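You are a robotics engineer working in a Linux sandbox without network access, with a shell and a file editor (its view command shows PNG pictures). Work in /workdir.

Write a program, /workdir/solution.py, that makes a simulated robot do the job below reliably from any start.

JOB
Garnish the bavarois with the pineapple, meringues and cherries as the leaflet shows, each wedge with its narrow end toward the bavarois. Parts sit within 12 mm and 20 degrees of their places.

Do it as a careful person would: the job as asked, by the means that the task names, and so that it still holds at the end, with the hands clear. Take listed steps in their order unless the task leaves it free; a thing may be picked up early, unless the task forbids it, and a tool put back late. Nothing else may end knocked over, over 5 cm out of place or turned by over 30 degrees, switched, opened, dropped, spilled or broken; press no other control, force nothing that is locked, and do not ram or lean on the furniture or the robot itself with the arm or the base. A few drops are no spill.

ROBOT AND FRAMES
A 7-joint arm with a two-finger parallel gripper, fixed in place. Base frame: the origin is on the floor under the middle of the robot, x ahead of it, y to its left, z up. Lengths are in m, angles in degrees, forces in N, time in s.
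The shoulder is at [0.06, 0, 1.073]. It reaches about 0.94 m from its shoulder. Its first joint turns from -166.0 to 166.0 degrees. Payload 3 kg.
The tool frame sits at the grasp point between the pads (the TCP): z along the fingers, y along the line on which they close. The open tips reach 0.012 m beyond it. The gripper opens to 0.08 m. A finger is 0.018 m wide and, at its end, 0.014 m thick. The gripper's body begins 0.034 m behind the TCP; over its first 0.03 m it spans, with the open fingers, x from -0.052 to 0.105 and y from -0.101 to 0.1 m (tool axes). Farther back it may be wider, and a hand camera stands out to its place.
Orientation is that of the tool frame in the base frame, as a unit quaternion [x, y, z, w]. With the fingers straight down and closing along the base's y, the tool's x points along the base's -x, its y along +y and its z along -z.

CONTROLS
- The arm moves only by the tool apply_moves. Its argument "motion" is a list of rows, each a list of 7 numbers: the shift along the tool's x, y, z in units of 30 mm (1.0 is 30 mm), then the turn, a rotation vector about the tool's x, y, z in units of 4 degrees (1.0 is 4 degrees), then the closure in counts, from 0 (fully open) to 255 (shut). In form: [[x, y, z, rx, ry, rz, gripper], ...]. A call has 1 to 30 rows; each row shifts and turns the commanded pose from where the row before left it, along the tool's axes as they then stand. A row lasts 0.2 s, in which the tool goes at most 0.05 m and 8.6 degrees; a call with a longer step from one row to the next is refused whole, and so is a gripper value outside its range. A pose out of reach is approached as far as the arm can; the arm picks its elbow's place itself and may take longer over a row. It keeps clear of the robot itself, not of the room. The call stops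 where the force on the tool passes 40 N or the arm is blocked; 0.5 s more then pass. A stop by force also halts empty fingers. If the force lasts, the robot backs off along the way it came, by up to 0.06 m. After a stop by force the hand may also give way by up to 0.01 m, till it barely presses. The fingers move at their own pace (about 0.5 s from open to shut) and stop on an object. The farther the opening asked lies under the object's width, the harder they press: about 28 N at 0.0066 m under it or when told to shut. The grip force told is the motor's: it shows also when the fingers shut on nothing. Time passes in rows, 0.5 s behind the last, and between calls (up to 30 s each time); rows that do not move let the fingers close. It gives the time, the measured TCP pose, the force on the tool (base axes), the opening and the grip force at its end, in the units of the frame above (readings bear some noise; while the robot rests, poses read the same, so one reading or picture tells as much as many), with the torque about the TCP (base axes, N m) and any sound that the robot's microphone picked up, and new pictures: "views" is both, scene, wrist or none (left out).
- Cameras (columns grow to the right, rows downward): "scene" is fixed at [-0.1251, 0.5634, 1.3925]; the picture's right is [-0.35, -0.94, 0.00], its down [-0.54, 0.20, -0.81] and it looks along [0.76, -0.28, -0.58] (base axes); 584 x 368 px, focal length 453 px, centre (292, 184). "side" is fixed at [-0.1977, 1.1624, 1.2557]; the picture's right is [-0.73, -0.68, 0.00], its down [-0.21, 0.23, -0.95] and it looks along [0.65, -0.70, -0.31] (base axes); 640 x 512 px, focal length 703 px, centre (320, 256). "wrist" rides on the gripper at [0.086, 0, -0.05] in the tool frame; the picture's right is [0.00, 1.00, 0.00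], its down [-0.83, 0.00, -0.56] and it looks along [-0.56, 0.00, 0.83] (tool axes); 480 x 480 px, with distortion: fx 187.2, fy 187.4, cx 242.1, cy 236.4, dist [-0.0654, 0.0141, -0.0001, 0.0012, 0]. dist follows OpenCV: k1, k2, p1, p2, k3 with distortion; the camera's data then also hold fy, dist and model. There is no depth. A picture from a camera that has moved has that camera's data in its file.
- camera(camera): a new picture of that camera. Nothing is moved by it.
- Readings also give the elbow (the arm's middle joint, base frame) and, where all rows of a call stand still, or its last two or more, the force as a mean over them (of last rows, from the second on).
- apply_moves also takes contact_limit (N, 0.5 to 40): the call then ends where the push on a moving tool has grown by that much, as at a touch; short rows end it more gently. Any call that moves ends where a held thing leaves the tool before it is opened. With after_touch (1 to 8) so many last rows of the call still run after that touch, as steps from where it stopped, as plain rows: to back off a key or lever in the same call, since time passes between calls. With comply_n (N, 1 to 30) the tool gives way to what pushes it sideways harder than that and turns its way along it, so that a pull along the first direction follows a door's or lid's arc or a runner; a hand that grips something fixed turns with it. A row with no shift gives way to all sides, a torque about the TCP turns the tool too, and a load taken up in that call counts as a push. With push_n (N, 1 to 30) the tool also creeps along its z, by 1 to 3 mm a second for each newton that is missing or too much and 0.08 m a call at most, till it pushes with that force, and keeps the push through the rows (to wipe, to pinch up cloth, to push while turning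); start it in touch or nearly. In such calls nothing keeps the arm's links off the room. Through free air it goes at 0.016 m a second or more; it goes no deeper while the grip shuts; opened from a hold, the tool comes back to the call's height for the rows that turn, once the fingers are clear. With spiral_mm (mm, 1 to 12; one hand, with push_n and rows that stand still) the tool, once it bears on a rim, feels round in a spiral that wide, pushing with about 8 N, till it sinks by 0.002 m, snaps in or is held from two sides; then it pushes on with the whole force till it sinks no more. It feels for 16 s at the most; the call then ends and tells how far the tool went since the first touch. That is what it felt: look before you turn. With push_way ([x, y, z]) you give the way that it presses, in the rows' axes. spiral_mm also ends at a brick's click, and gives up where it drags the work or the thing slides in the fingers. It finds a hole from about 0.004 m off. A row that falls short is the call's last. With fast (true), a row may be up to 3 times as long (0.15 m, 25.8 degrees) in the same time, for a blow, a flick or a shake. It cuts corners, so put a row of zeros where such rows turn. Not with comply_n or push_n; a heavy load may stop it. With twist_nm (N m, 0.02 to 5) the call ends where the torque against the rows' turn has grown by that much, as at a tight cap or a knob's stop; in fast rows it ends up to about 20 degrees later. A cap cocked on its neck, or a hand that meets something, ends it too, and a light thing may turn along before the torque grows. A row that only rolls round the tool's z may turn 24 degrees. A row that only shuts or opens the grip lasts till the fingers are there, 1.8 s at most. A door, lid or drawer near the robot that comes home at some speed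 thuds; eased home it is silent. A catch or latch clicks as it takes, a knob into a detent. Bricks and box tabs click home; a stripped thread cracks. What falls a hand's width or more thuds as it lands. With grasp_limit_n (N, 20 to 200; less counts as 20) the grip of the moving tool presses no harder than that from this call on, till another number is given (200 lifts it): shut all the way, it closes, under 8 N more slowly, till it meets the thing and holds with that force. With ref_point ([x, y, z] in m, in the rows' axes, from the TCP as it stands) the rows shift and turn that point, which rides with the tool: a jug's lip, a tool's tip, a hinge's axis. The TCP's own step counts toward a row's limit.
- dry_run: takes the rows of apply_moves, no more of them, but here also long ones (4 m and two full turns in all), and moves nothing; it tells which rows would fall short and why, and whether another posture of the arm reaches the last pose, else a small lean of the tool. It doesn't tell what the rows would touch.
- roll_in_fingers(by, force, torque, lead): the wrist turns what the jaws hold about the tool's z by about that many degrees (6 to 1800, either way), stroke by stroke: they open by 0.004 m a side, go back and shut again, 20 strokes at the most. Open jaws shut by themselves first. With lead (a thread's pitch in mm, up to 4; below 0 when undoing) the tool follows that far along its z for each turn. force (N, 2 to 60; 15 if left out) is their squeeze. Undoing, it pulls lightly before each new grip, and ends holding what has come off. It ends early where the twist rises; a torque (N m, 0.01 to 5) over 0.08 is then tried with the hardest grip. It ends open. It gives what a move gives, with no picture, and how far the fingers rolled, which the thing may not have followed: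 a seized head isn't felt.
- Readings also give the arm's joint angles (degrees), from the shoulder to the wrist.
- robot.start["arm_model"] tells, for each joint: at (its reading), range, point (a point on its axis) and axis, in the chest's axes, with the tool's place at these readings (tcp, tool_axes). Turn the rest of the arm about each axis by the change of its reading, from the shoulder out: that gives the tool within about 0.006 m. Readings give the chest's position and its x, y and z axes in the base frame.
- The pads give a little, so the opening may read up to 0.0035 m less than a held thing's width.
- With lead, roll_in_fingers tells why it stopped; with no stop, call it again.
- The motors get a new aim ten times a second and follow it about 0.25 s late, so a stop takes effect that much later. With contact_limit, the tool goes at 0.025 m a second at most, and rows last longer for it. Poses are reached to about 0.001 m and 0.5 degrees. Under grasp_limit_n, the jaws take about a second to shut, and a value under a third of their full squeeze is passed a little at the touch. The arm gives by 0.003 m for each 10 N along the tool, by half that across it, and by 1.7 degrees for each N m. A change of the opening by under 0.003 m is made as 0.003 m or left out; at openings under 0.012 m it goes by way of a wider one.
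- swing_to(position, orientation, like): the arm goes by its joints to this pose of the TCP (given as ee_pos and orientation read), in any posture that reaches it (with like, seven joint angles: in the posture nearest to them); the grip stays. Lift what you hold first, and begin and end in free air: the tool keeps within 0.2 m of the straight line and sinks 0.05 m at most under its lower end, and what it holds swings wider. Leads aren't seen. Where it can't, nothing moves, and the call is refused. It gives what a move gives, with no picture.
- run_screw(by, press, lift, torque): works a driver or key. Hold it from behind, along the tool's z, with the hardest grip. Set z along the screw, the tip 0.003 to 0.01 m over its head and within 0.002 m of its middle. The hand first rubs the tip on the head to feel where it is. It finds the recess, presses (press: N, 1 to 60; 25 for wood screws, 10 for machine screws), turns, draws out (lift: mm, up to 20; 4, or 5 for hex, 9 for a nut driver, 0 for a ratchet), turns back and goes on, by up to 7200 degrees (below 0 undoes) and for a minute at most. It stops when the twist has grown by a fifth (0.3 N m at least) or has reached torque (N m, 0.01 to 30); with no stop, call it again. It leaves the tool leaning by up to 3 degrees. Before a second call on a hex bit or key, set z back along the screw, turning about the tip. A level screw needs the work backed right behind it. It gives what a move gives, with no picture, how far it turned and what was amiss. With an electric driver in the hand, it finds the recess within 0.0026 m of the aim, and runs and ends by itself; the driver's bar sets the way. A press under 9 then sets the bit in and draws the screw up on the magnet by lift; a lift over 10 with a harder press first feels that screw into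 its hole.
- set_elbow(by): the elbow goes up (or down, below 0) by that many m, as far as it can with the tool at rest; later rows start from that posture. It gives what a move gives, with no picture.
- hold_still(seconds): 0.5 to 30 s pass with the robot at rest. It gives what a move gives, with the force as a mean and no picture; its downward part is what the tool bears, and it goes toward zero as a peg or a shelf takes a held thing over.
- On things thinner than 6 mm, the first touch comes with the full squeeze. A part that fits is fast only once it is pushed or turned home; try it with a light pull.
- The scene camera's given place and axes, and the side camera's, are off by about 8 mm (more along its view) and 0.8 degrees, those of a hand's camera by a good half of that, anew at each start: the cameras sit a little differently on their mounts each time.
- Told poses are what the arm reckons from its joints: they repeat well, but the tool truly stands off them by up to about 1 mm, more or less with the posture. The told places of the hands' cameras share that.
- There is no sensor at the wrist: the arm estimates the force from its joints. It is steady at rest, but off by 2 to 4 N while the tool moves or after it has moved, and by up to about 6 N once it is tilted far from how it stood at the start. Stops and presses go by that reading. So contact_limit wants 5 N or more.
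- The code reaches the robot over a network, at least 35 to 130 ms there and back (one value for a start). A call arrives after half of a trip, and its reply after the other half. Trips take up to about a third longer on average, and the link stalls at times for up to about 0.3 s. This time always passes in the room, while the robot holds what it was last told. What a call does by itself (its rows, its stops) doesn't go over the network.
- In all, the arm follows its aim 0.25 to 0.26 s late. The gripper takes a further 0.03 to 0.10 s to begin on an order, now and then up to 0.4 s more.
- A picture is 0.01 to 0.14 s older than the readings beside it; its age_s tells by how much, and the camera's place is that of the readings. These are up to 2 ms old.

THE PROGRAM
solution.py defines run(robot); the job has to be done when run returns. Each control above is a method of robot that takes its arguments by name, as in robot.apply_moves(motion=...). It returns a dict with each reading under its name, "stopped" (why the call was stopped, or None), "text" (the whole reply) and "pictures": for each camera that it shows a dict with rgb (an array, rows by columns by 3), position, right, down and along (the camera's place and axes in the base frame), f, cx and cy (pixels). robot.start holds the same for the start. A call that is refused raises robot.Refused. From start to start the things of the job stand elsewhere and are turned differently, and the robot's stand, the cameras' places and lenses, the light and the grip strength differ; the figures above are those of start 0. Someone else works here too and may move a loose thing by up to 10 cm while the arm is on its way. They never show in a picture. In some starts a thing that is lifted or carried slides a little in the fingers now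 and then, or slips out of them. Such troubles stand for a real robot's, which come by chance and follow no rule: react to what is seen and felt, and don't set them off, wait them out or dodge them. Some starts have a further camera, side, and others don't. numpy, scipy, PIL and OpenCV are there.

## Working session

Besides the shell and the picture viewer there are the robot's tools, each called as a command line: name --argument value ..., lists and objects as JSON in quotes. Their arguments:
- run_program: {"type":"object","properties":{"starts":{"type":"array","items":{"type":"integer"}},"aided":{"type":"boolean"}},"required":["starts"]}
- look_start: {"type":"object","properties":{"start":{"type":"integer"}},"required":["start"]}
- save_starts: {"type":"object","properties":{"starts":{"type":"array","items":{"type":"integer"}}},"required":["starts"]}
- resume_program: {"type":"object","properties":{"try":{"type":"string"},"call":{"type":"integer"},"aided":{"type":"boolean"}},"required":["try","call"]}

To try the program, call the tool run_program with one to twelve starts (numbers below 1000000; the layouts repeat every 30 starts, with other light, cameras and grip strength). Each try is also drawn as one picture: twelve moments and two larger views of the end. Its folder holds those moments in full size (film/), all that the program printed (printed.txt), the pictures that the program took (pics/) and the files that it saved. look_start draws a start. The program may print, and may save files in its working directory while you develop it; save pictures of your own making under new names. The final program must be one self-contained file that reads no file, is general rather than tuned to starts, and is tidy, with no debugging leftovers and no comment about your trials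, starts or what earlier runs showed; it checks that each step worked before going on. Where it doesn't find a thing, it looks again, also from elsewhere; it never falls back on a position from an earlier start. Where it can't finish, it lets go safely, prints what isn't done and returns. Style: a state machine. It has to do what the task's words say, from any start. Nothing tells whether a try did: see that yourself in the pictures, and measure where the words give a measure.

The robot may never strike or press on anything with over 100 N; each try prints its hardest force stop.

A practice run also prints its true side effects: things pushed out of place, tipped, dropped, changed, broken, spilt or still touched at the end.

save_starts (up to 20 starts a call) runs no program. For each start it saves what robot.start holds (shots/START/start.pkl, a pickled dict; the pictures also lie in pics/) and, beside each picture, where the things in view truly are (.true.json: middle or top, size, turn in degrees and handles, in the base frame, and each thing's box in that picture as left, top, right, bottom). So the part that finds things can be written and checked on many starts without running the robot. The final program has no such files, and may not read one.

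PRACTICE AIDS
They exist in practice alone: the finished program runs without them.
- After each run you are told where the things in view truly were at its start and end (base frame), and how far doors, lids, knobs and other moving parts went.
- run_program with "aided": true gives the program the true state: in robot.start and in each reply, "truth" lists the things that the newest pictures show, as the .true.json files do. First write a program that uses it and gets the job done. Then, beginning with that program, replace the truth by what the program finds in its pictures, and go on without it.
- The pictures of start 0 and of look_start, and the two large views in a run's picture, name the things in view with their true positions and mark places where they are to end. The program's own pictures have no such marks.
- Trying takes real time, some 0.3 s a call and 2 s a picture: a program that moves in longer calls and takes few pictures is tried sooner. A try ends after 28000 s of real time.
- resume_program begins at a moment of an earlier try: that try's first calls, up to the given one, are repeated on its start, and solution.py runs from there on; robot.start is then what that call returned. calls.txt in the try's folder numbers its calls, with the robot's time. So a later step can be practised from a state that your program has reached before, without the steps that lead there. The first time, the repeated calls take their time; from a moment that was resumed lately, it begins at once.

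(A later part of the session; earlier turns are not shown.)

```bash
cd /workdir && cat src/b_plan.py
```

```text
# --------------------------------------------------------------------------
# The arm and the hand: reach and clearance
# --------------------------------------------------------------------------

SHOULDER = np.array([0.06, 0.0, 1.073])
UPPER_ARM, FOREARM, FOREARM_SKEW = 0.3266, 0.3928, 12.1
WRIST_OFFSET, HAND_LENGTH = 0.088, 0.207
MAX_OPENING = 0.08
TIP_LENGTH, TIP_HALF_WIDTH = 0.012, 0.009
JAW_PLAY = 0.007        # between each open pad and the part
HOVER = 0.055           # height of the look over a grasp
CAMERA = np.array([0.086, 0.0, -0.05])


@dataclass(frozen=True, eq=False)
class Pose:
    """A tool pose whose fingers close along a level line.

    heading: where the camera's side of the hand faces.
    lean: how far the fingers point toward that side, which lifts the camera.
    """
    pos: np.ndarray
    heading: float
    lean: float = 0.0

    @property
    def axes(self):
        ahead, lean = unit(self.heading), np.radians(self.lean)
        x = np.cos(lean) * ahead + np.sin(lean) * UP
        z = np.sin(lean) * ahead - np.cos(lean) * UP
        return np.column_stack([x, unit(self.heading - 90.0), z])

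    @property
    def turn(self):
        """The heading counted from the way back to the shoulder, as the last joint winds."""
        return wrap(self.heading - bearing(SHOULDER - self.pos), -135.0)

    def raised(self, by):
        return replace(self, pos=self.pos + by * UP)

    def at(self, z):
        return replace(self, pos=at_height(self.pos, z))


def facing_back(pos, turn=0.0, lean=0.0):
    return Pose(pos, bearing(SHOULDER - pos) + turn, lean)


def interpolate(a, b, step, turn_step):
    """Poses from a (left out) to b, on an arc round the shoulder."""
    def polar(pose):
        offset = pose.pos - SHOULDER
        return np.array([np.hypot(*offset[:2]), bearing(offset), pose.pos[2], pose.turn, pose.lean])

    start, change = polar(a), polar(b) - polar(a)
    arc = np.radians(change[1]) * max(start[0], start[0] + change[0])
    length = np.linalg.norm([change[0], arc, change[2]])
    angle = np.hypot(change[1] + change[3], change[4])
    count = int(np.ceil(max(length / step, angle / turn_step, 1.0)))
    poses = []
    for share in np.arange(1, count + 1) / count:
        radius, azimuth, z, turn, lean = start + share * change
        poses.append(Pose(at_height(SHOULDER + radius * unit(azimuth), z), azimuth + 180.0 + turn, lean))
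    return poses


def penalty(margin, scale):
    """A cost that fades as the margin grows and is infinite where there is none."""
    return np.exp(-margin / scale) if margin >= 0 else np.inf


def posture_cost(pose):
    """How near the pose comes to the arm's limits, with the elbow up."""
    x, y, z = pose.axes.T
    flange = pose.pos - HAND_LENGTH * z - SHOULDER
    back = (flange @ z) * z - flange
    back /= np.linalg.norm(back)
    wrist = flange + WRIST_OFFSET * back
    span = np.linalg.norm(wrist)
    stretch = UPPER_ARM + FOREARM - 0.002 - span
    if stretch < 0 or span < 0.21:
        return np.inf
    at_wrist = np.arccos((FOREARM ** 2 + span ** 2 - UPPER_ARM ** 2) / (2 * FOREARM * span))
    bend = np.degrees(np.arctan2(-wrist @ back, wrist @ z) - at_wrist) - FOREARM_SKEW
    roll = wrap(np.degrees(np.arctan2(y @ back, x @ back)), -135.0)
    return (penalty(stretch, 0.008) + penalty(bend + 25.0, 8.0)
            + penalty(min(roll + 112.0, 204.0 - roll), 8.0))


def box_points(xs, ys, zs):
    return np.stack(np.meshgrid(xs, ys, zs), axis=-1).reshape(-1, 3)


def finger_points(opening):
    """Points on both fingers, in tool axes."""
    finger = np.vstack([
        box_points([-TIP_HALF_WIDTH, 0.0, TIP_HALF_WIDTH], opening / 2 + np.linspace(0, thick, 3), [z])
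        for z, thick in ((TIP_LENGTH, 0.014), (0.003, 0.015), (-0.008, 0.019), (-0.02, 0.024), (-0.032, 0.027))])
    return np.vstack([finger, finger * [1, -1, 1]])


BODY_POINTS = np.vstack(       # the gripper's body, the block on its back, the camera and the wrist
    [box_points([-half, 0.0, half], np.linspace(-0.102, 0.102, 15), [z])
     for half, z in ((0.021, -0.034), (0.025, -0.05), (0.028, -0.07), (0.032, -0.1))]
    + [box_points([-0.053, -0.038], np.linspace(-0.03, 0.03, 5), [-0.045, -0.065, -0.09])]
    + [box_points([x], [-0.015, 0.0, 0.015], [z])
       for x, z in ((0.075, -0.056), (0.096, -0.042), (0.111, -0.064), (0.05, -0.085))]
    + [revolved([(0.05, -0.11), (0.085, -0.14), (0.06, -0.2), (0.06, -0.27)])[::3]])


def cylinder_distance(points, middle, radius, top):
    out, above = level_distance(points, middle) - radius, points[:, 2] - top
    return np.hypot(np.maximum(out, 0), np.maximum(above, 0)) + np.minimum(np.maximum(out, above), 0)


def bavarois_distance(points, plate):
    share = np.clip((points[:, 2] - PLATE_Z) / (TOP_Z - PLATE_Z), 0.0, 1.0)
    return cylinder_distance(points, plate.pos, FOOT_RADIUS + share * (TOP_RADIUS - FOOT_RADIUS), TOP_Z)


def leaflet_distance(points, leaflet):
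    along, behind = leaflet.local(points)
    height, lean = points[:, 2] - TABLE_Z, np.radians(LEAFLET_LEAN)
    gaps = np.stack([height * np.sin(lean) - behind * np.cos(lean),
                     np.abs(along) - LEAFLET_WIDTH / 2,
                     height - LEAFLET_LENGTH * np.cos(lean)])
    return np.linalg.norm(np.maximum(gaps, 0), axis=0) + np.minimum(gaps.max(axis=0), 0)


def rim_distance(points, tray):
    x, y = tray.local(points)
    edge = np.maximum(np.abs(x) - TRAY_HALF[0], np.abs(y) - TRAY_HALF[1])
    return np.maximum(np.abs(edge + 0.003) - 0.004, points[:, 2] - TRAY_RIM_Z)


def plate_rim_distance(points, plate):
    radius = level_distance(points, plate.pos)
    surface = np.interp(radius, [PLATE_WELL_RADIUS - 0.01, PLATE_WELL_RADIUS, PLATE_RADIUS - 0.004],
                        [PLATE_Z - 0.005, PLATE_Z, PLATE_RIM_Z])
    return np.maximum(points[:, 2] - surface, radius - PLATE_RADIUS)


def clearance_cost(world, pose, opening, handled=None):
    """How near the hand comes to anything but the part that it handles."""
    fingers = pose.pos + finger_points(opening) @ pose.axes.T
    body = pose.pos + BODY_POINTS @ pose.axes.T
    hand = np.vstack([fingers, body])
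    cost = penalty(bavarois_distance(body, world.plate).min() - 0.004, 0.004)
    cost += penalty(body[:, 2].min() - TRAY_Z - 0.006, 0.005)
    cost += penalty(plate_rim_distance(body, world.plate).min() - 0.004, 0.004)
    cost += 0.3 * penalty(plate_rim_distance(fingers, world.plate).min(), 0.002)
    if fingers[:, 2].min() < TOP_Z:
        cost += penalty(bavarois_distance(fingers, world.plate).min() - 0.002, 0.003)
    if world.leaflet:
        cost += penalty(leaflet_distance(hand, world.leaflet).min() - 0.004, 0.01)
    for tray in world.trays:
        cost += penalty(rim_distance(hand, tray).min() - 0.001, 0.002)
    for part in world.parts:
        if part is not handled and level_distance(part.pos, pose.pos) < 0.16:
            top = part.pos[2] + part.kind.height
            cost += penalty(cylinder_distance(hand, part.pos, part.kind.radius, top).min() - 0.001, 0.003)
    return cost


# --------------------------------------------------------------------------
# Choosing grasps and routes
# --------------------------------------------------------------------------

LEANS = (-25.0, -20.0, -15.0, 0.0, 7.0, 12.0, 15.0, 20.0, 25.0, 30.0, 35.0, 40.0, 45.0, 50.0)


def open_width(kind):
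    return min(kind.width + 2 * JAW_PLAY, MAX_OPENING)


def grasp_pose(part, heading, lean, tip_gap):
    """The pose with the pads on the part's middle and the tips just off its support."""
    a = np.radians(lean)
    height = TIP_LENGTH * np.cos(a) + TIP_HALF_WIDTH * abs(np.sin(a)) + tip_gap
    return Pose(part.pos + height * UP - 0.004 * np.sin(a) * unit(heading), heading, lean)


def grasp_cost(world, pose, kind, handled):
    cost = posture_cost(pose)
    if np.isfinite(cost):
        cost += clearance_cost(world, pose, open_width(kind), handled)
        cost += 0.004 * abs(pose.lean) + 0.0003 * abs(pose.turn - 20.0)
    return cost


def grasp_options(world, site, handled):
    """The best pose at a part or a place, as (cost, pose), for each way to hold the part.

    A way to hold is the lean, the height of the tips and, for a wedge, the side that the camera faces.
    """
    options = {}
    if site.kind is WEDGE:
        headings = {end: [site.yaw + end] for end in (0.0, 90.0, 180.0, 270.0)}
    else:
        headings = {0.0: bearing(site.pos - SHOULDER) + np.arange(0.0, 360.0, 7.5)}
    for lean, tip_gap, end in product(LEANS, site.kind.tip_gaps, headings):
        poses = [grasp_pose(site, heading, lean, tip_gap) for heading in headings[end]]
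        cost, pose = min(((grasp_cost(world, p, site.kind, handled), p) for p in poses), key=lambda o: o[0])
        if np.isfinite(cost):
            options[lean, tip_gap, end] = cost + 6000.0 * tip_gap ** 2, pose
    return options


@dataclass(eq=False)
class Transfer:
    part: Part
    place: Part
    pick: Pose
    put: Pose
    cost: float


def best_transfer(part, place, picks, puts):
    transfers = [Transfer(part, place, picks[way][1], puts[way][1], picks[way][0] + puts[way][0])
                 for way in picks if way in puts]
    return min(transfers, key=lambda t: t.cost, default=None)


def relay_transfer(world, part, place, picks, puts):
    """A move to a free spot on a tray, from which the part can be taken the way its place needs."""
    spots = [tray.pos + x * unit(tray.yaw) + y * unit(tray.yaw + 90.0) for tray in world.trays
             for x, y in product(np.linspace(-0.045, 0.045, 3), np.linspace(-0.07, 0.07, 5))]
    spots = [spot for spot in spots if all(other is part or level_distance(other.pos, spot) > other.kind.radius + 0.025
                                           for other in world.parts)]
    relays = []
    for spot in sorted(spots, key=lambda spot: level_distance(spot, part.pos))[:8]:
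        for turn in (0.0, 90.0, 180.0, 270.0) if part.kind is WEDGE else (0.0,):
            stop = Part(part.kind, spot, part.yaw + turn)
            options = grasp_options(world, stop, part)
            there, onward = best_transfer(part, stop, picks, options), best_transfer(stop, place, options, puts)
            if there and onward:
                relays.append(replace(there, cost=there.cost + onward.cost))
    return min(relays, key=lambda t: t.cost, default=None)


def plan_transfer(world, kind):
    """The next move of a loose part of this kind toward an open place, or None."""
    parts, places = world.loose_parts(kind), world.open_places(kind)
    astray = next(((part, place) for part, place in product(parts, places)
                   if np.linalg.norm(part.pos - place.pos) < 0.045), None)
    if astray:
        parts, places = [astray[0]], [astray[1]]
    if not parts:
        return None
    picks = [grasp_options(world, part, part) for part in parts]
    puts = [grasp_options(world, place, astray and astray[0]) for place in places]
    transfers = [[best_transfer(part, place, pick, put) for place, put in zip(places, puts)]
                 for part, pick in zip(parts, picks)]
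    costs = np.array([[t.cost if t else 50.0 if pick else 100.0 for t in row] for row, pick in zip(transfers, picks)])
    i, j = min(zip(*linear_sum_assignment(costs)), key=lambda pair: costs[pair])
    if costs[i, j] > 2.0:
        relay = relay_transfer(world, parts[i], places[j], picks[i], puts[j])
        if relay and relay.cost + 0.3 < costs[i, j]:
            return relay
    return transfers[i][j]


def vantage(world, current, target, height):
    """A pose with the camera so high over the target, or as near to that as the arm gets."""
    outward = unit(bearing(target - SHOULDER))
    options = []
    for turn, lean, short in product(np.arange(-60.0, 181.0, 30.0), (5.0, 15.0, 25.0), (0.0, 0.04, 0.1, 0.2, 0.35)):
        pose = facing_back(target - short * outward + height * UP, turn, lean)
        pose = replace(pose, pos=pose.pos - pose.axes @ CAMERA)
        cost = posture_cost(pose) + clearance_cost(world, pose, MAX_OPENING)
        options.append((cost + 15.0 * short + 0.02 * abs(lean - 15.0) + 0.001 * abs(pose.turn - current.turn), pose))
    cost, pose = min(options, key=lambda option: option[0])
    return pose if np.isfinite(cost) else None


def route(world, start, goal, opening, handled=None):
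    """Up, across and down: the cheapest such way from start to goal, drawn in where it would be out of reach."""
    lowest = max(start.pos[2], goal.pos[2])
    best, best_cost = None, np.inf
    for rise, inward in sorted(product(np.arange(0.0, 0.25, 0.02), (0.0, 0.06, 0.14)), key=sum):
        detour = 2.0 * (rise + inward)
        if detour > best_cost:
            break
        way = [start.at(lowest + rise), goal.at(lowest + rise)]
        if inward:
            across = interpolate(*way, 0.01, 2.0)
            way[1:1] = [replace(pose, pos=pose.pos - inward * unit(bearing(pose.pos - SHOULDER)))
                        for pose in (across[len(across) // 4], across[3 * len(across) // 4])]
        cost = detour + max(min(clearance_cost(world, pose.raised(-0.008), opening, handled), 1000.0)
                            + 0.1 * min(posture_cost(pose), 100.0)
                            for a, b in zip(way, way[1:]) for pose in interpolate(a, b, 0.015, 6.0))
        if cost < best_cost:
            best, best_cost = way + [goal], cost
    return best
```

```bash
cd /workdir && cat src/c_view.py
```

```text
# --------------------------------------------------------------------------
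# Pictures
# --------------------------------------------------------------------------

def smooth(image, sigma):
    return cv2.GaussianBlur(image, (0, 0), sigma)


def ramp(values, low, high):
    return np.clip((values - low) / (high - low), 0.0, 1.0)


def pixels_at(image, pixels, fill=0.0):
    """The image's values at (column, row) pairs."""
    flat = np.ascontiguousarray(pixels.reshape(-1, pixels.shape[-2], 2), np.float32)
    values = cv2.remap(image, flat, None, cv2.INTER_LINEAR, borderMode=cv2.BORDER_CONSTANT, borderValue=fill)
    return values.reshape(pixels.shape[:-1])


def level_grid(middle, half, cell):
    """A square of points round the middle, at its height."""
    steps = cell * np.arange(-round(half / cell), round(half / cell) + 1)
    x, y = np.meshgrid(steps, steps)
    return middle + np.dstack([x, y, np.zeros_like(x)])


def ring_mean(image, inner, outer, cell):
    """For each cell of a level grid, the mean over a ring round it."""
    radius = level_distance(level_grid(np.zeros(3), outer, cell), np.zeros(3))
    kernel = ((radius >= inner) & (radius <= outer)).astype(np.float32)
    return cv2.filter2D(image, -1, kernel / kernel.sum())


def peak(scores):
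    return np.unravel_index(np.argmax(scores), scores.shape)


class View:
    """A picture, its camera's geometry and its colours as logarithms, which shade does not change.

    mount: how far the camera truly sits from its told place, as a shift and a turn in its own axes.
    """

    def __init__(self, picture, mount=np.zeros(6)):
        self.picture = picture
        self.mounted(mount)
        channels = np.log(smooth(np.asarray(picture["rgb"], np.float32), 0.6) + 4.0)
        self.light = channels[..., 1].copy()
        self.red, self.blue = channels[..., 0] - self.light, channels[..., 2] - self.light
        self.clear = np.ones_like(self.light)

    def mounted(self, mount):
        told = np.column_stack([self.picture[axis] for axis in ("right", "down", "along")])
        self.position = np.asarray(self.picture["position"]) + told @ mount[:3]
        self.axes = told @ Rotation.from_rotvec(mount[3:], degrees=True).as_matrix()
        return self

    def project(self, points):
        """The pixels of these points; those outside the lens's field land outside the picture."""
        local = (points - self.position) @ self.axes
        ahead = local[..., 2] > 0.4 * np.linalg.norm(local, axis=-1)
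        depth = np.where(ahead, local[..., 2], 1.0)
        x, y = local[..., 0] / depth, local[..., 1] / depth
        lens = self.picture
        if lens.get("dist") is not None:
            k1, k2, p1, p2, k3 = lens["dist"]
            r2 = x * x + y * y
            gain = 1 + r2 * (k1 + r2 * (k2 + r2 * k3))
            x, y = (x * gain + 2 * p1 * x * y + p2 * (r2 + 2 * x * x),
                    y * gain + 2 * p2 * x * y + p1 * (r2 + 2 * y * y))
        pixels = np.stack([lens["f"] * x + lens["cx"], lens.get("fy", lens["f"]) * y + lens["cy"]], axis=-1)
        return np.where(ahead[..., None], pixels, -1000.0)

    def sample(self, image, points, fill=0.0):
        return pixels_at(image, self.project(points), fill)

    def cover(self, points):
        """Mark what lies behind the convex body with these points as hidden."""
        pixels = self.project(points)
        pixels = pixels[pixels[:, 0] > -1000.0]
        if len(pixels) >= 3:
            cv2.fillConvexPoly(self.clear, cv2.convexHull(np.round(pixels).astype(np.int32)), 0.0)


FINGER_SHADE = np.vstack([box_points([-0.011, 0.011], [-0.002, 0.017], [0.014, -0.008]),
                          box_points([-0.012, 0.012], [0.004, 0.034], [-0.036])])
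BODY_SHADE = box_points([-0.01, 0.023], np.linspace(-0.1, 0.1, 21), [-0.033, -0.06])


def wrist_view(reading, mount):
    """The hand camera's picture, with what the hand itself hides marked."""
    view = View(reading["pictures"]["wrist"], mount)
    axes = Rotation.from_quat(reading["orientation"]).as_matrix()
    finger = FINGER_SHADE + [0.0, reading["opening"] / 2, 0.0]
    for points in (finger, finger * [1, -1, 1], BODY_SHADE):
        view.cover(np.asarray(reading["ee_pos"]) + points @ axes.T)
    return view


# --------------------------------------------------------------------------
# Finding the plate, the leaflet and the trays
# --------------------------------------------------------------------------

PLATE_SCORE = 0.009


def find_plate(view, middle, half):
    """The likeliest middle of a teal plate under a yellow top, with its score."""
    cell = 0.004
    grid = level_grid(at_height(middle, PLATE_RIM_Z), half + 0.16, cell)
    teal = view.sample(np.clip(view.blue - view.red, -0.3, 0.15), grid, -0.2)
    yellow = view.sample(np.clip(-view.blue - 0.15, 0.0, 0.27) * view.clear, grid + (TOP_Z - PLATE_RIM_Z) * UP)
    rim = ring_mean(teal, 0.105, 0.13, cell) - ring_mean(teal, 0.135, 0.16, cell)
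    scores = np.maximum(rim, 0.0) * ring_mean(yellow, 0.0, 0.058, cell) * (level_distance(grid, middle) < half)
    return scores.max(), at_height(grid[peak(scores)], 0.0)


def find_hollows(view, middle):
    """The plate's site and the pixels of the four hollows' middles, or None."""
    cell, rim = 0.0005, 0.010
    grid = level_grid(at_height(middle, TOP_Z), 0.085, cell)
    orange = ramp(view.sample(view.red - view.blue, grid), 0.0, 1.6)
    spots = ring_mean(orange, 0.0, 0.008, cell) - ring_mean(orange, 0.012, 0.016, cell)
    middles = level_grid(grid[len(grid) // 2, len(grid) // 2], 0.025, 0.001)
    pattern = HOLLOW_RADIUS * unit(np.arange(0.0, 90.0, 1.5)[:, None] + 90.0 * np.arange(4))
    cells = (middles[:, :, None, None] + pattern - grid[0, 0])[..., :2] / cell
    scores = np.sort(pixels_at(spots, cells.reshape(len(middles), -1, 2)).reshape(cells.shape[:-1]))[..., :3].mean(-1)
    row, column, turn = peak(scores)
    if scores.max() < 0.08:
        return None
    circle = unit(np.arange(0.0, 360.0, 7.5))
    pixels = []
    for hollow in middles[row, column] + pattern[turn]:
        for half, step in ((0.005, 0.0005), (0.0006, 0.0001)):
            tries = level_grid(hollow, half, step)
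            outer, inner = (view.sample(view.light, tries[:, :, None] + r * circle) for r in (rim + 0.0008, rim - 0.0008))
            hollow = tries[peak(np.tanh(np.abs(outer - inner) / 0.12).mean(axis=-1))]
        pixels.append(view.project(hollow))
    return Site(at_height(middles[row, column], 0.0), bearing(pattern[turn, 0])), np.array(pixels)


def calibrate(sightings):
    """The hand camera's mount and the plate's site that fit the hollows in all views, and the misfit in pixels."""
    guess = sightings[0][1]

    def misfit(values):
        errors = []
        for view, site, pixels in sightings:
            yaw = values[8] + 90.0 * round((site.yaw - guess.yaw) / 90.0)
            hollows = [*values[6:8], TOP_Z] + HOLLOW_RADIUS * unit(yaw + 90.0 * np.arange(4))
            errors.append((view.mounted(values[:6]).project(hollows) - pixels).ravel() / 0.5)
        return np.concatenate(errors + [values[:3] / 0.004, values[3:6] / 0.4])

    fit = least_squares(misfit, [*np.zeros(6), *guess.pos[:2], guess.yaw], loss="soft_l1",
                        x_scale=[0.001] * 3 + [0.3] * 3 + [0.001] * 2 + [1.0])
    return fit.x[:6], Site(at_height(fit.x[6:8], 0.0), fit.x[8]), 0.5 * np.median(np.abs(fit.fun[:-6]))


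LEAFLET_PLATES = ((-0.1535, 0.190, 0.045, 0.0335),     # the drawn plates: middle and half axes on its face
                  (-0.026, 0.071, 0.0685, 0.051),
                  (0.1255, 0.0645, 0.0515, 0.0515))
LEAFLET_SCORE = 0.05


def leaflet_face(leaflet, marks):
    """The points at these (right, up) marks on the leaflet's face."""
    lean = np.radians(LEAFLET_LEAN)
    upward = np.sin(lean) * unit(leaflet.yaw + 90.0) + np.cos(lean) * UP
    return leaflet.pos + marks[:, :1] * unit(leaflet.yaw) + marks[:, 1:2] * upward


def leaflet_points(leaflet):
    right = np.linspace(-0.5, 0.5, 15) * (LEAFLET_WIDTH + 0.01)
    return leaflet_face(leaflet, box_points(right, np.linspace(0.0, LEAFLET_LENGTH, 11), [0.0]))


def find_leaflet(view, plate):
    """The leaflet's site, from the teal plates drawn on it, with its score."""
    circle = unit(np.arange(0.0, 360.0, 20.0))[:, :2]
    bands = ((0.88, 1.0), (1.15, -0.6), (0.4, -0.4))
    marks = np.vstack([[u, v] + size * circle * [a, b] for u, v, a, b in LEAFLET_PLATES for size, _ in bands])
    weights = np.tile(np.repeat([w for _, w in bands], len(circle)), len(LEAFLET_PLATES)) / (3 * len(circle))
    teal = np.where(view.clear, np.clip(view.blue - view.red, -0.4, 0.1), -0.2).astype(np.float32)

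    def best_of(grid, yaw):
        scores = view.sample(teal, leaflet_face(Site(grid.reshape(-1, 1, 3), yaw), marks), -0.2) @ weights
        return scores.max(), Site(grid.reshape(-1, 3)[scores.argmax()], yaw)

    grid = level_grid(at_height(plate.pos, TABLE_Z + 0.0015), 0.45, 0.01)
    facing = bearing(plate.pos - SHOULDER) - 90.0
    _, site = max((best_of(grid, facing + turn) for turn in np.arange(-75.0, 76.0, 5.0)), key=first)
    grid = level_grid(site.pos, 0.012, 0.002)
    return max((best_of(grid, site.yaw + turn) for turn in np.arange(-5.0, 5.1, 1.0)), key=first)


TRAY_SCORE = 0.5


def find_tray(view, near):
    """The site of the tray round this point, from the sharp lines of its rim, with its score."""
    cell = 0.001
    grid = level_grid(at_height(near, TRAY_RIM_Z - 0.002), 0.28, cell)
    light, seen = view.sample(view.light, grid), view.sample(view.clear, grid)
    seen = cv2.erode(seen, np.ones((7, 7))) > 0.99
    lines = smooth(light, 1.0) - smooth(light, 3.0)
    slopes = [cv2.Sobel(lines, cv2.CV_32F, *order) / 8 for order in ((1, 0), (0, 1))]
    along = np.linspace(-0.85, 0.85, 16)[:, None]

    def best_of(middles, yaw):
        x, y = unit(yaw), unit(yaw + 90.0)
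        sides = []
        for across, lengthwise, (reach, length) in ((x, y, TRAY_HALF), (y, x, TRAY_HALF[::-1])):
            crossing = np.abs(slopes[0] * across[0] + slopes[1] * across[1])
            parallel = np.abs(slopes[0] * lengthwise[0] + slopes[1] * lengthwise[1])
            edge = smooth(np.where(seen, np.tanh(np.maximum(crossing - 2 * parallel, 0) / 0.012), 0.3).astype(np.float32), 2.0)
            for side in (-1, 1):
                points = middles[:, :, None] + side * (reach - 0.003) * across + along * length * lengthwise
                sides.append(pixels_at(edge, (points - grid[0, 0])[..., :2] / cell).mean(axis=-1))
        scores = np.mean(sides, axis=0)
        return scores.max(), Site(at_height(middles[peak(scores)], TRAY_Z), yaw)

    middles = level_grid(grid[len(grid) // 2, len(grid) // 2], 0.11, 0.003)
    _, site = max((best_of(middles, yaw) for yaw in np.arange(0.0, 180.0, 3.0)), key=first)
    middles = level_grid(site.pos, 0.004, 0.001)
    return max((best_of(middles, site.yaw + turn) for turn in np.arange(-2.0, 2.1, 0.5)), key=first)


# --------------------------------------------------------------------------
# Finding the garnishes
# --------------------------------------------------------------------------

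PART_SCORES = {WEDGE: 0.22, MERINGUE: 0.28, RING: 0.22, CHERRY: 0.25}
EXPECTED_SHARE = 0.65       # of those scores is enough where such a part was before
SIGHT = 0.34                # parts are made out up to this far from the camera
FAIR_VIEW, GOOD_VIEW, FULL_VIEW = 0.7, 0.9, 0.98
GLINT = cv2.getStructuringElement(cv2.MORPH_ELLIPSE, (5, 5))
RIDGES = 8                  # round a meringue


def likeness(view, kind):
    """How much each pixel has this kind's colour, from 0 to 1. A meringue shares its pale one with the trays."""
    if kind is CHERRY:
        return ramp(view.red + 0.5 * np.minimum(view.blue, 0.0), 0.3, 0.7)
    if kind is MERINGUE:
        pale = ramp(view.blue, -0.65, -0.5) * ramp(view.red, -0.14, -0.06) * (1 - ramp(view.red, 0.35, 0.5))
        return pale * ramp(view.light - np.median(view.light), -1.0, -0.7)
    yellow = -view.blue - np.maximum(view.red - 0.4, 0.0)
    span = int(np.clip(2.6 * view.picture["f"] * RING.width / (view.position[2] - TRAY_Z), 61, 241)) | 1
    ground = cv2.medianBlur(np.uint8(255 * ramp(yellow, -0.1, 0.6)), span) * np.float32(0.7 / 255) - 0.1
    return cv2.morphologyEx(ramp(yellow - ground, 0.25, 0.65), cv2.MORPH_CLOSE, GLINT)


def outline(view, part, above=0.0, count=48):
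    """Evenly spread pixels on the outline of the part above this height, and the outward normals there."""
    hull = np.maximum(part.kind.hull, [-1.0, -1.0, above])
    points = part.pos + hull @ Rotation.from_euler("z", part.yaw, degrees=True).as_matrix().T
    corners = cv2.convexHull(view.project(points).astype(np.float32))[:, 0]
    sides = np.roll(corners, -1, axis=0) - corners
    lengths = np.linalg.norm(sides, axis=1) + 1e-9
    ends = np.cumsum(lengths)
    spread = (np.arange(count) + 0.5) / count * ends[-1]
    side = np.searchsorted(ends, spread)
    forward = sides[side] / lengths[side, None]
    pixels = corners[side] + forward * (spread - ends[side] + lengths[side])[:, None]
    return pixels, forward @ [[0.0, -1.0], [1.0, 0.0]]


def rosette_scores(view, image, spots):
    """For each spot, how much the surface of a meringue there looks pale and ridged all round; about 1 for a true one."""
    angles = np.arange(0.0, 360.0, 45.0 / RIDGES)
    rings = ((0.0128, 0.008), (0.0115, 0.011), (0.0098, 0.014), (0.008, 0.017), (0.006, 0.02))
    points = spots[..., None, None, :] + np.array([r * unit(angles) + z * UP for r, z in rings])
    sight = view.position - spots.reshape(-1, 3).mean(axis=0) - 0.014 * UP
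    facing = (0.85 * unit(angles) + 0.52 * UP) @ sight > 0.35 * np.linalg.norm(sight)
    pixels = view.project(points)
    light = pixels_at(view.light, pixels)
    ripple = light - (np.roll(light, 4, axis=-1) + np.roll(light, -4, axis=-1)) / 2

    def nearby_mean(values):
        return uniform_filter1d(values.mean(axis=-2), 17, mode="wrap")[..., facing]

    in_step = np.abs(nearby_mean(ripple * np.exp(1j * RIDGES * np.radians(angles))))
    ridged = (in_step / (np.sqrt(np.abs(nearby_mean(ripple ** 2))) + 0.01)).mean(axis=-1)
    pale = pixels_at(image, pixels)[..., facing].mean(axis=(-2, -1))
    return ridged / 0.4 * ramp(pale, 0.4, 0.8)


def outline_scores(view, image, part, shifts, above=0.0):
    """For each shift of the part, how well the picture shows its outline there; 1 at best."""
    pixels, normals = outline(view, part, above)
    middle = part.pos + part.kind.height / 2 * UP
    pixels = pixels + (view.project(middle + shifts) - view.project(middle))[..., None, :]

    def across(channel, out):
        return pixels_at(channel, pixels + out * normals)

    def edge(out):
        steps = [weight * (across(channel, out - 1.3) - across(channel, out + 1.3))
                 for weight, channel in ((1.0, view.light), (2.0, view.red), (2.0, view.blue))]
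        return np.tanh(np.linalg.norm(steps, axis=0) / 0.15)

    seen = across(view.clear, 1.0) + 1e-6
    share = np.minimum(seen.mean(axis=-1) / 0.7, 1.0)
    if part.kind is MERINGUE:
        sharpness = np.average((edge(-1.3) + edge(0.3)) / 2 - 0.7 * edge(3.5), axis=-1, weights=seen)
        return share * sharpness * rosette_scores(view, image, part.pos + shifts)
    band = 0.0044 * view.picture["f"] / np.linalg.norm(middle - view.position)
    profile = [across(image, out) for out in np.linspace(-band, band, 8)]
    overhang = 2 * np.mean(profile, axis=0) - 1
    even, square, contrast = (np.average(values, axis=-1, weights=seen)
                              for values in (overhang, overhang ** 2, profile[0] - profile[-1]))
    misfit = np.sqrt(square - 0.75 * even ** 2)     # blur gives an even overhang, which counts less
    return share * (1 - 2 * misfit) * ramp(contrast, 0.35, 0.75)


def fit_part(view, image, part):
    """The part moved and turned to where its outline fits best, with its score."""
    def fit(start, turn, half, step):
        shifts = level_grid(np.zeros(3), half, step)
        turned = replace(start, yaw=start.yaw + turn)
        scores = outline_scores(view, image, turned, shifts)
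        if start.kind is WEDGE:     # seen at a flat angle, its wet sides mirror the plate
            scores = np.maximum(scores, outline_scores(view, image, turned, shifts, WEDGE.height) - 0.08)
        return scores.max(), replace(turned, pos=start.pos + shifts[peak(scores)])

    if part.kind is not WEDGE:
        return fit(fit(part, 0.0, 0.015, 0.0015)[1], 0.0, 0.002, 0.0004)
    rough = sorted((fit(part, turn, 0.0075, 0.00125) for turn in np.arange(0.0, 360.0, 10.0)), key=first, reverse=True)
    return max((fit(guess, turn, 0.0016, 0.0004) for _, guess in rough[:3] for turn in np.arange(-6.0, 6.1, 1.5)), key=first)


def likely_spots(view, image, kind, middle, half):
    """Where parts of this kind may stand near middle: patches of their colour, or of edges that run all ways."""
    cell, size = 0.0015, kind.width / 2
    grid = level_grid(middle, half + 0.04, cell)
    pixels = view.project(grid + 0.45 * kind.height * UP)
    plan = pixels_at(image, pixels)
    if kind is MERINGUE:
        slopes = np.gradient(pixels_at(view.light, pixels))
        x, y = slopes * cv2.erode(plan, np.ones((3, 3))) / np.maximum(np.hypot(*slopes), 0.03)
        xx, xy, yy = (smooth(term, 0.7 * size / cell) for term in (x * x, x * y, y * y))
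        scores = xx + yy - np.hypot(xx - yy, 2 * xy)
    else:
        hole = 0.45 * size if kind is RING else 0.0
        scores = ring_mean(plan, hole, size, cell) - 0.7 * ring_mean(plan, 1.5 * size, 1.5 * size + 0.006, cell)
    tops = (scores >= cv2.dilate(scores, np.ones((11, 11)))) & (scores > 0.2) & (level_distance(grid, middle) < half)
    return grid[tops][np.argsort(-scores[tops])[:20]]


def expected(part, known):
    return any(part.matches(other, 0.008, 20.0) for other in known)


def find_parts(view, kind, middle, half, floor=None, known=()):
    """Parts of this kind near middle, as (score, part). floor gives the height on which they stand, else middle's."""
    image = likeness(view, kind) * view.clear
    known = [part for part in known if part.kind is kind]
    fresh = [Part(kind, at_height(pos, floor(pos)) if floor else pos) for pos in likely_spots(view, image, kind, middle, half)]
    found = []
    for start in known + fresh:
        if any(level_distance(start.pos, part.pos) < 0.008 for _, part in found):
            continue
        score, part = fit_part(view, image, start)
        if score > PART_SCORES[kind] * (EXPECTED_SHARE if expected(part, known) else 1.0):
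            found.append((score, part))
    return found


def exposure(view, part):
    """How much of the part the picture would show well, from 0 to 1."""
    offset = part.pos - view.position
    near = 1 - ramp(np.linalg.norm(offset), SIGHT - 0.03, SIGHT + 0.07)
    steep = 1 - ramp(np.hypot(*offset[:2]) / max(-offset[2], 0.001), 1.2, 2.2)
    points = part.pos + revolved([(part.kind.radius, 0.0), (0.7 * part.kind.radius, 0.9 * part.kind.height)])
    return min(near, steep, view.sample(view.clear, points).mean())


def overlap(a, b):
    return np.linalg.norm(a.pos - b.pos) < 0.35 * (a.kind.width + b.kind.width)


def observe(world, view):
    """Bring the world's parts into line with a picture of the hand's camera; gives the parts that it shows.

    A part that should be in full view and isn't found is struck off; a half-hidden one is kept as it was.
    """
    found, due = [], []

    def scan(level, half, floor, parts):
        due.extend(part for part in parts if exposure(view, part) > FULL_VIEW)
        known = [part for part in parts if exposure(view, part) > FAIR_VIEW]
        for kind in STEPS:
            found.extend((score, part) for score, part in find_parts(view, kind, level, half, floor, known)
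                         if exposure(view, part) > (FAIR_VIEW if expected(part, known) else GOOD_VIEW)
                         and (kind is not MERINGUE or world.could_hold(part.pos)))

    if world.leaflet:
        view.cover(leaflet_points(world.leaflet))
    on_top = [part for part in world.parts if part.pos[2] > TOP_Z - 0.01]
    if view.position[2] > TOP_Z + 0.04:
        scan(at_height(world.plate.pos, TOP_Z), TOP_RADIUS - 0.004, world.top_under, on_top)
    view.cover(world.plate.pos + revolved([(FOOT_RADIUS - 0.002, PLATE_Z), (TOP_RADIUS + 0.001, TOP_Z)]))
    for part in on_top:
        view.cover(part.pos + 1.1 * part.kind.hull)
    reach = np.sqrt(max(SIGHT ** 2 - (view.position[2] - TRAY_Z) ** 2, 0.0))
    scan(at_height(view.position, TRAY_Z), reach, world.floor_under, [part for part in world.parts if part not in on_top])

    shown = []
    for _, part in sorted(found, key=lambda fit: (fit[1].kind is not RING, fit[1].kind is MERINGUE, -fit[0])):
        if sum(other.kind is part.kind for other in shown) < part.kind.count and not any(overlap(part, o) for o in shown):
            shown.append(part)
    unseen = [part for part in world.parts if not any(overlap(part, other) for other in shown)]
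    world.parts = shown + [part for part in unseen if part not in due]
    world.traces += [part for part in unseen if part in due]
    return shown


def tray_hints(world, view):
    """Points on the table round which a distant picture shows most pineapple or cherries, the best first."""
    view.cover(world.plate.pos + revolved([(PLATE_RADIUS, PLATE_Z), (TOP_RADIUS, TOP_Z)]))
    if world.leaflet:
        view.cover(leaflet_points(world.leaflet))
    hints = []
    for kind in (WEDGE, CHERRY):
        points = np.array([part.pos for _, part in find_parts(view, kind, at_height(world.plate.pos, TRAY_Z), 0.55)])
        for point in points:
            company = level_distance(points, point) < 0.14
            hints.append((company.sum(), points[company].mean(axis=0)))
    return [point for _, point in sorted(hints, key=first, reverse=True)]
```

```bash
cd /workdir && cat src/dev_wrap.py w/mk.py src/dev_probe5.py w/mkprobe5.py; cat /tmp/plan.py; ls w runs | head -120; for d in runs/025*; do echo $d; cat $d/dev.txt; done
```

```text
import pickle, builtins, traceback
_NAMES={'pineapple wedge':WEDGE,'meringue':MERINGUE,'pineapple ring':RING,'cocktail cherry':CHERRY}
_TAG={'find_plate':'overview','measure_plate':'calib','find_trays':'tray','approach':'hover','align':'near','inspect':'check','place':'carry'}
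def _p(*a):
    with open('dev.txt','a') as f: builtins.print(*a,file=f)
class _Proxy:
    def __init__(s,robot): s._r=robot; s.start=robot.start; s.Refused=robot.Refused; s.log=[('start',robot.start)]; s.tag=''; s.truth=robot.start.get('truth',[]); s.last=robot.start
    def __getattr__(s,name):
        def call(**kw):
            r=getattr(s._r,name)(**kw)
            if name=='camera': r={**{k:v for k,v in s.last.items()},**{k:v for k,v in r.items() if v is not None}}
            else: s.last=r
            s.truth=r.get('truth',s.truth); s.log.append((s.tag,r))
            odd=[l for l in r['text'].split('\n') if l.split(':')[0] not in s.start and not l.startswith(('joints allow','mean force'))]
            if name!='camera' and (r.get('stopped') or odd): _p('   !',s.tag,r.get('clock'),r.get('ee_pos'),r.get('ft_force'),r.get('opening'),r.get('grasp_force'),odd)
            return r
        return call
def run(robot):
    px=_Proxy(robot); job=Job(px)
    def near(kind,pos):
        c=[t for t in px.truth if _NAMES.get(t['name']) is kind]
        return min(c,key=lambda t:np.linalg.norm(np.array(t['centre'])-pos),default=None)
    def err(part):
        t=near(part.kind,part.pos)
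        if t is None: return '-'
        return '%s%s%s'%((1000*(t['centre']-part.pos)[:2]).round(1),' y%.0f'%wrap(t['yaw']-part.yaw) if part.kind is WEDGE else '',' tilt%d'%t['tilt'] if t['tilt']>4 else '')
    def wrapf(name,f):
        def g():
            px.tag=_TAG.get(name,name); n0=len(px.log); nxt=f(); t=job.transfer; x=''; h=job.hand
            if name=='choose' and nxt is State.APPROACH: x='%s %s -> %s cost %.2f lean %d h %.1f turn %d %d'%(t.part.kind.name,t.part.pos.round(3),t.place.pos.round(3),t.cost,t.pick.lean,1000*(t.pick.pos[2]-t.part.pos[2]),t.pick.turn,t.put.turn)
            if name in('approach','align'): x='err '+err(t.part)
            if name in('grasp','carry'):
                th=near(job.kind,h.measured()[0])
                x='open %.1f/%.1f'%(1000*h.opening,h.reading['grasp_force'])+(' rel %s tilt %d'%((h.measured()[1].T@(th['centre']-h.measured()[0])*1000).round(1),th['tilt']) if th else '')
            if name=='inspect': x='placed '+err(t.place)
            if name=='measure_plate': x='mount %s %s'%((1000*h.mount[:3]).round(1),h.mount[3:].round(2))
            if name in('find_trays','search','inspect','recover','approach','align'): x+=' n '+''.join(str(k.count-job.world.missing(k)) for k in STEPS)
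            _p('%5.0f %4d %-8s> %-8s %s'%(h.reading['clock'],n0,name[:8],nxt.name[:8].lower(),x)); return nxt
        return g
    for st in State:
        if hasattr(job,st.name.lower()): setattr(job,st.name.lower(),wrapf(st.name.lower(),getattr(job,st.name.lower())))
    try: job.run()
    finally: pickle.dump(px.log,open('log.pkl','wb'))
import sys; sys.path.insert(0,'/workdir/w')
from build import source
P=['a_head','b_plan','c_view','d_job']+([] if 'final' in sys.argv else ['dev_wrap'])
s=source(P); compile(s,'solution.py','exec'); open('/workdir/solution.py','w').write(s); print(len(s.split('\n')),'lines')


import pickle
_N={'pineapple wedge':WEDGE,'meringue':MERINGUE,'pineapple ring':RING,'cocktail cherry':CHERRY}
def run(robot):
    T0=robot.start['truth']
    def miss(l): return sum(min(np.linalg.norm(np.array(t['centre'])-c) for n,c,y in l['things']) for t in T0 if t['name'] in _N)
    lay=min(LAYOUTS.values(),key=miss)
    h=Hand(robot); W=World(plate=Site(np.array([*lay['plate'],0.0]),lay['yaw']),leaflet=Site(np.array([*lay['leaf'][:2],TABLE_Z]),lay['leaf'][2]))
    W.parts=[Part(_N[n],at_height(c,TRAY_Z),y) for n,c,y in lay['things']]
    rng=np.random.default_rng()
    out=open('dev.txt','w'); h.grip_limit=200
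    h.grip(0.0); full=h.reading['grasp_force']
    def truth(part,new=False):
        T=robot.camera(camera='wrist')['truth'] if new else h.reading['truth']
        c=[t for t in T if _N.get(t['name']) is part.kind]
        return min(c,key=lambda t:level_distance(np.array(t['centre']),part.pos))
    def cnt(o): return int(round(255*(1-o/80)))
    def go(o,n=1):
        c0=h.reading['clock']; h.closure=cnt(o); h.send([h.still_row()]*n)
        return '%.1f:%.1f/%.1f%s%s'%(o,1000*h.opening,h.reading['grasp_force'],'S' if h.reading['stopped'] else '','L' if h.reading['clock']-c0>2.5 else '')
    print('full',full,file=out)
    for n,part in enumerate([p for p in W.parts if p.kind is MERINGUE]):
        ok=False
        for _ in range(3):
            c,p=min(((grasp_cost(W,grasp_pose(part,hd,l,0.003),MERINGUE,part),grasp_pose(part,hd,l,0.003)) for hd in np.arange(0,360,10.) for l in (15,25,35)),key=first)
            if not np.isfinite(c): break
            h.ask_opening(0.042); h.move(route(W,h.pose,p.raised(0.035),0.042)); robot.hold_still(seconds=1.5)
            t=truth(part,True); moved=level_distance(np.array(t['centre']),part.pos)>0.003
            part.pos,part.yaw=at_height(t['centre'],TRAY_Z),t['yaw']
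            if not moved: ok=True; break
        if not ok: continue
        h.move([p],0.005)
        BODY(h,p,go,n,lambda:truth(part),out)
        h.grip(0.042); h.move([h.pose.raised(0.035)],0.02)
import sys,pickle; sys.path.insert(0,'/workdir/w')
from build import source
L=pickle.load(open('w/layouts.pkl','rb')); D={}
for s,l in L.items():
    d=pickle.load(open(f'shots/{s}/start.pkl','rb'))
    D[tuple(d['ee_pos'])]=dict(plate=[float(x) for x in l['plate']],yaw=float(l['yaw']),leaf=[round(float(x),3) for x in l['leaf']],things=[(t['name'],t['centre'],t['yaw']) for t in l['things'] if t['name'] in('pineapple wedge','meringue','pineapple ring','cocktail cherry')])

open('solution.py','w').write(source(['a_head','b_plan','c_view','d_job','dev_probe5'])+'LAYOUTS='+repr(D)+'\n'+open(sys.argv[1]).read())
def BODY(h,p,go,n,truth,out):
    o=[]; last=99; touched=0
    for ask in np.arange(28.55,22.0,-0.3137):
        if touched>=3: break
        go(ask+5); s=go(ask); o.append(s)
        if h.reading['stopped']: break
        if h.reading['grasp_force']>0.35:
            z=truth()['centre'][2]; h.move([p.raised(0.01)],0.01); o.append('^%.0f(%.1f)'%(1000*(truth()['centre'][2]-z),h.reading['grasp_force'])); h.move([p],0.01)
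            touched+=1
    print(n,' '.join(o),file=out,flush=True)
runs:
003_start25
004_start25
005_start25
006_start25
007_start25
008_start15
008_start20
008_start22
008_start4
009_start22
010_start22
011_start22
012_start15
012_start22
012_start4
013_start4
014_start15
014_start20
014_start4
015_start0
016_start0
017_start1
017_start2
017_start20
017_start24
017_start29
017_start3
018_start15
018_start2
018_start22
018_start29
018_start3
018_start4
019_start0
019_start119
019_start20
019_start22
019_start29
019_start31
019_start32
019_start33
019_start34
019_start4
019_start59
019_start89
020_start29
020_start32
020_start33
020_start4
020_start59
020_start89
021_start32
022_start32
022_start4
022_start89
023_start119
023_start122
023_start20
023_start29
023_start32
023_start34
023_start62
023_start64
023_start89
023_start92
024_start20
024_start29
024_start32
024_start4
024_start62
024_start89
025_start20
025_start29
025_start32
025_start33

w:
a.png
b.png
build.py
calib.py
col.py
data.py
geo.py
lay.py
layouts.pkl
leaf.py
leaf2.py
leaf4.pkl
leaf5.pkl
leaf6.pkl
lib.py
m.py
mk.py
mkaided.py
mkprobe.py
mkprobe2.py
mkprobe3.py
mkprobe4.py
mkprobe5.py
mont.py
mounts.pkl
pin.py
plantest.py
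scene0.png
scene1.png
scene2.png
shape.py
show.py
side.png
t_big.py
t_calib.py
t_cand.py
t_feat.py
t_fp.py
t_parts.py
t_ref.py
t_shape.py
t_unwrap.py
runs/025_start20
full 30.9
1 28.6:28.5/0.0 28.2:28.5/0.1 27.9:27.5/0.1 27.6:27.5/0.0 27.3:27.5/0.1 27.0:27.0/2.8 ^10(1.8) 26.7:26.0/7.4 ^9(7.0) 26.4:26.7/2.5 ^9(2.8)
2 28.6:28.5/0.1 28.2:28.5/0.1 27.9:27.5/0.1 27.6:27.5/0.0 27.3:27.5/0.0 27.0:27.0/1.3 ^9(1.9) 26.7:26.0/6.9 ^10(7.0) 26.4:26.7/3.3 ^10(3.1)
3 28.6:28.8/0.0 28.2:27.8/0.1 27.9:27.8/0.0 27.6:27.8/0.1 27.3:27.8/0.0 27.0:27.0/0.9 ^11(1.3) 26.7:26.0/7.2 ^9(7.1) 26.4:26.7/3.1 ^10(2.9)
runs/025_start29
full 31.1
0 28.6:28.2/0.2 28.2:28.2/0.1 27.9:28.2/0.0 27.6:27.1/0.1 27.3:27.1/0.1 27.0:27.1/0.1 26.7:26.7/2.1 ^9(1.8) 26.4:25.8/7.8 ^10(7.6) 26.0:26.4/2.2 ^10(2.2)
1 28.6:28.3/0.0 28.2:28.3/0.0 27.9:28.3/0.2 27.6:27.4/0.1 27.3:27.4/0.1 27.0:27.4/0.0 26.7:26.8/1.9 ^9(2.4) 26.4:26.6/2.7 ^10(2.9) 26.0:26.4/3.7 ^9(3.0)
2 28.6:28.3/0.0 28.2:28.3/0.0 27.9:28.3/0.1 27.6:27.4/0.1 27.3:27.4/0.1 27.0:27.4/0.0 26.7:26.7/1.6 ^9(1.1) 26.4:25.6/6.8 ^9(7.0) 26.0:26.2/2.2 ^9(2.6)
3 28.6:28.3/0.0 28.2:28.3/0.2 27.9:28.3/0.1 27.6:27.6/1.0 ^9(1.3) 27.3:26.6/7.5 ^9(7.1) 27.0:27.3/2.7 ^9(3.2)
runs/025_start32
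full 34.0
0 28.6:29.0/0.0 28.2:28.1/0.1 27.9:28.1/0.0 27.6:28.1/0.0L 27.3:27.6/1.9 ^10(1.7) 27.0:27.1/2.7 ^10(3.0) 26.7:27.1/3.5 ^11(3.8)
1 28.6:28.1/0.1 28.2:28.1/0.2 27.9:28.1/0.1 27.6:28.1/0.0 27.3:27.6/1.8 ^9(1.3) 27.0:26.5/7.6 ^10(7.1) 26.7:27.1/3.1 ^10(3.2)
2 28.6:28.1/0.0 28.2:28.1/0.0 27.9:28.1/0.0 27.6:28.1/0.1 27.3:27.1/0.4 ^9(0.6) 27.0:27.4/0.7L ^8(0.0) 26.7:26.7/2.6 ^9(1.9)
3 28.6:28.8/0.0 28.2:28.8/0.1 27.9:27.6/0.1 27.6:27.6/0.0 27.3:27.6/0.0 27.0:26.9/1.3 ^10(1.3) 26.7:26.9/0.5L ^10(0.0) 26.4:26.5/2.9 ^10(2.3)
runs/025_start33
full 17.4
0 28.6:28.2/0.0 28.2:28.2/0.1 27.9:28.2/0.1 27.6:28.2/0.2 27.3:27.3/0.3 27.0:27.3/0.0 26.7:26.7/1.5 ^10(1.0) 26.4:26.4/0.0 26.0:26.4/0.0 25.7:25.5/0.0 25.4:25.5/0.1 25.1:25.5/0.1 24.8:24.6/0.2 24.5:24.6/0.0 24.2:24.6/0.1L 23.8:24.3/1.3 ^10(1.1) 23.5:24.0/1.4 ^10(1.9)
1 28.6:29.1/0.1 28.2:27.9/0.0 27.9:27.9/0.0 27.6:27.9/0.0 27.3:27.6/1.6 ^10(0.7) 27.0:27.6/2.2 ^10(1.7) 26.7:27.3/2.2 ^10(1.9)
2 28.6:28.5/0.1 28.2:28.5/0.0 27.9:27.3/0.2 27.6:27.3/0.1 27.3:27.3/0.1 27.0:27.3/0.1 26.7:27.0/1.1 ^9(0.5) 26.4:26.7/2.2 ^9(2.8) 26.0:26.7/2.0 ^10(2.0)
3 28.6:28.8/0.0 28.2:28.8/0.1 27.9:27.9/0.1 27.6:27.9/0.3 27.3:27.6/1.8 ^9(0.5) 27.0:27.3/2.1 ^8(1.4) 26.7:27.3/2.2 ^9(2.3)
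```

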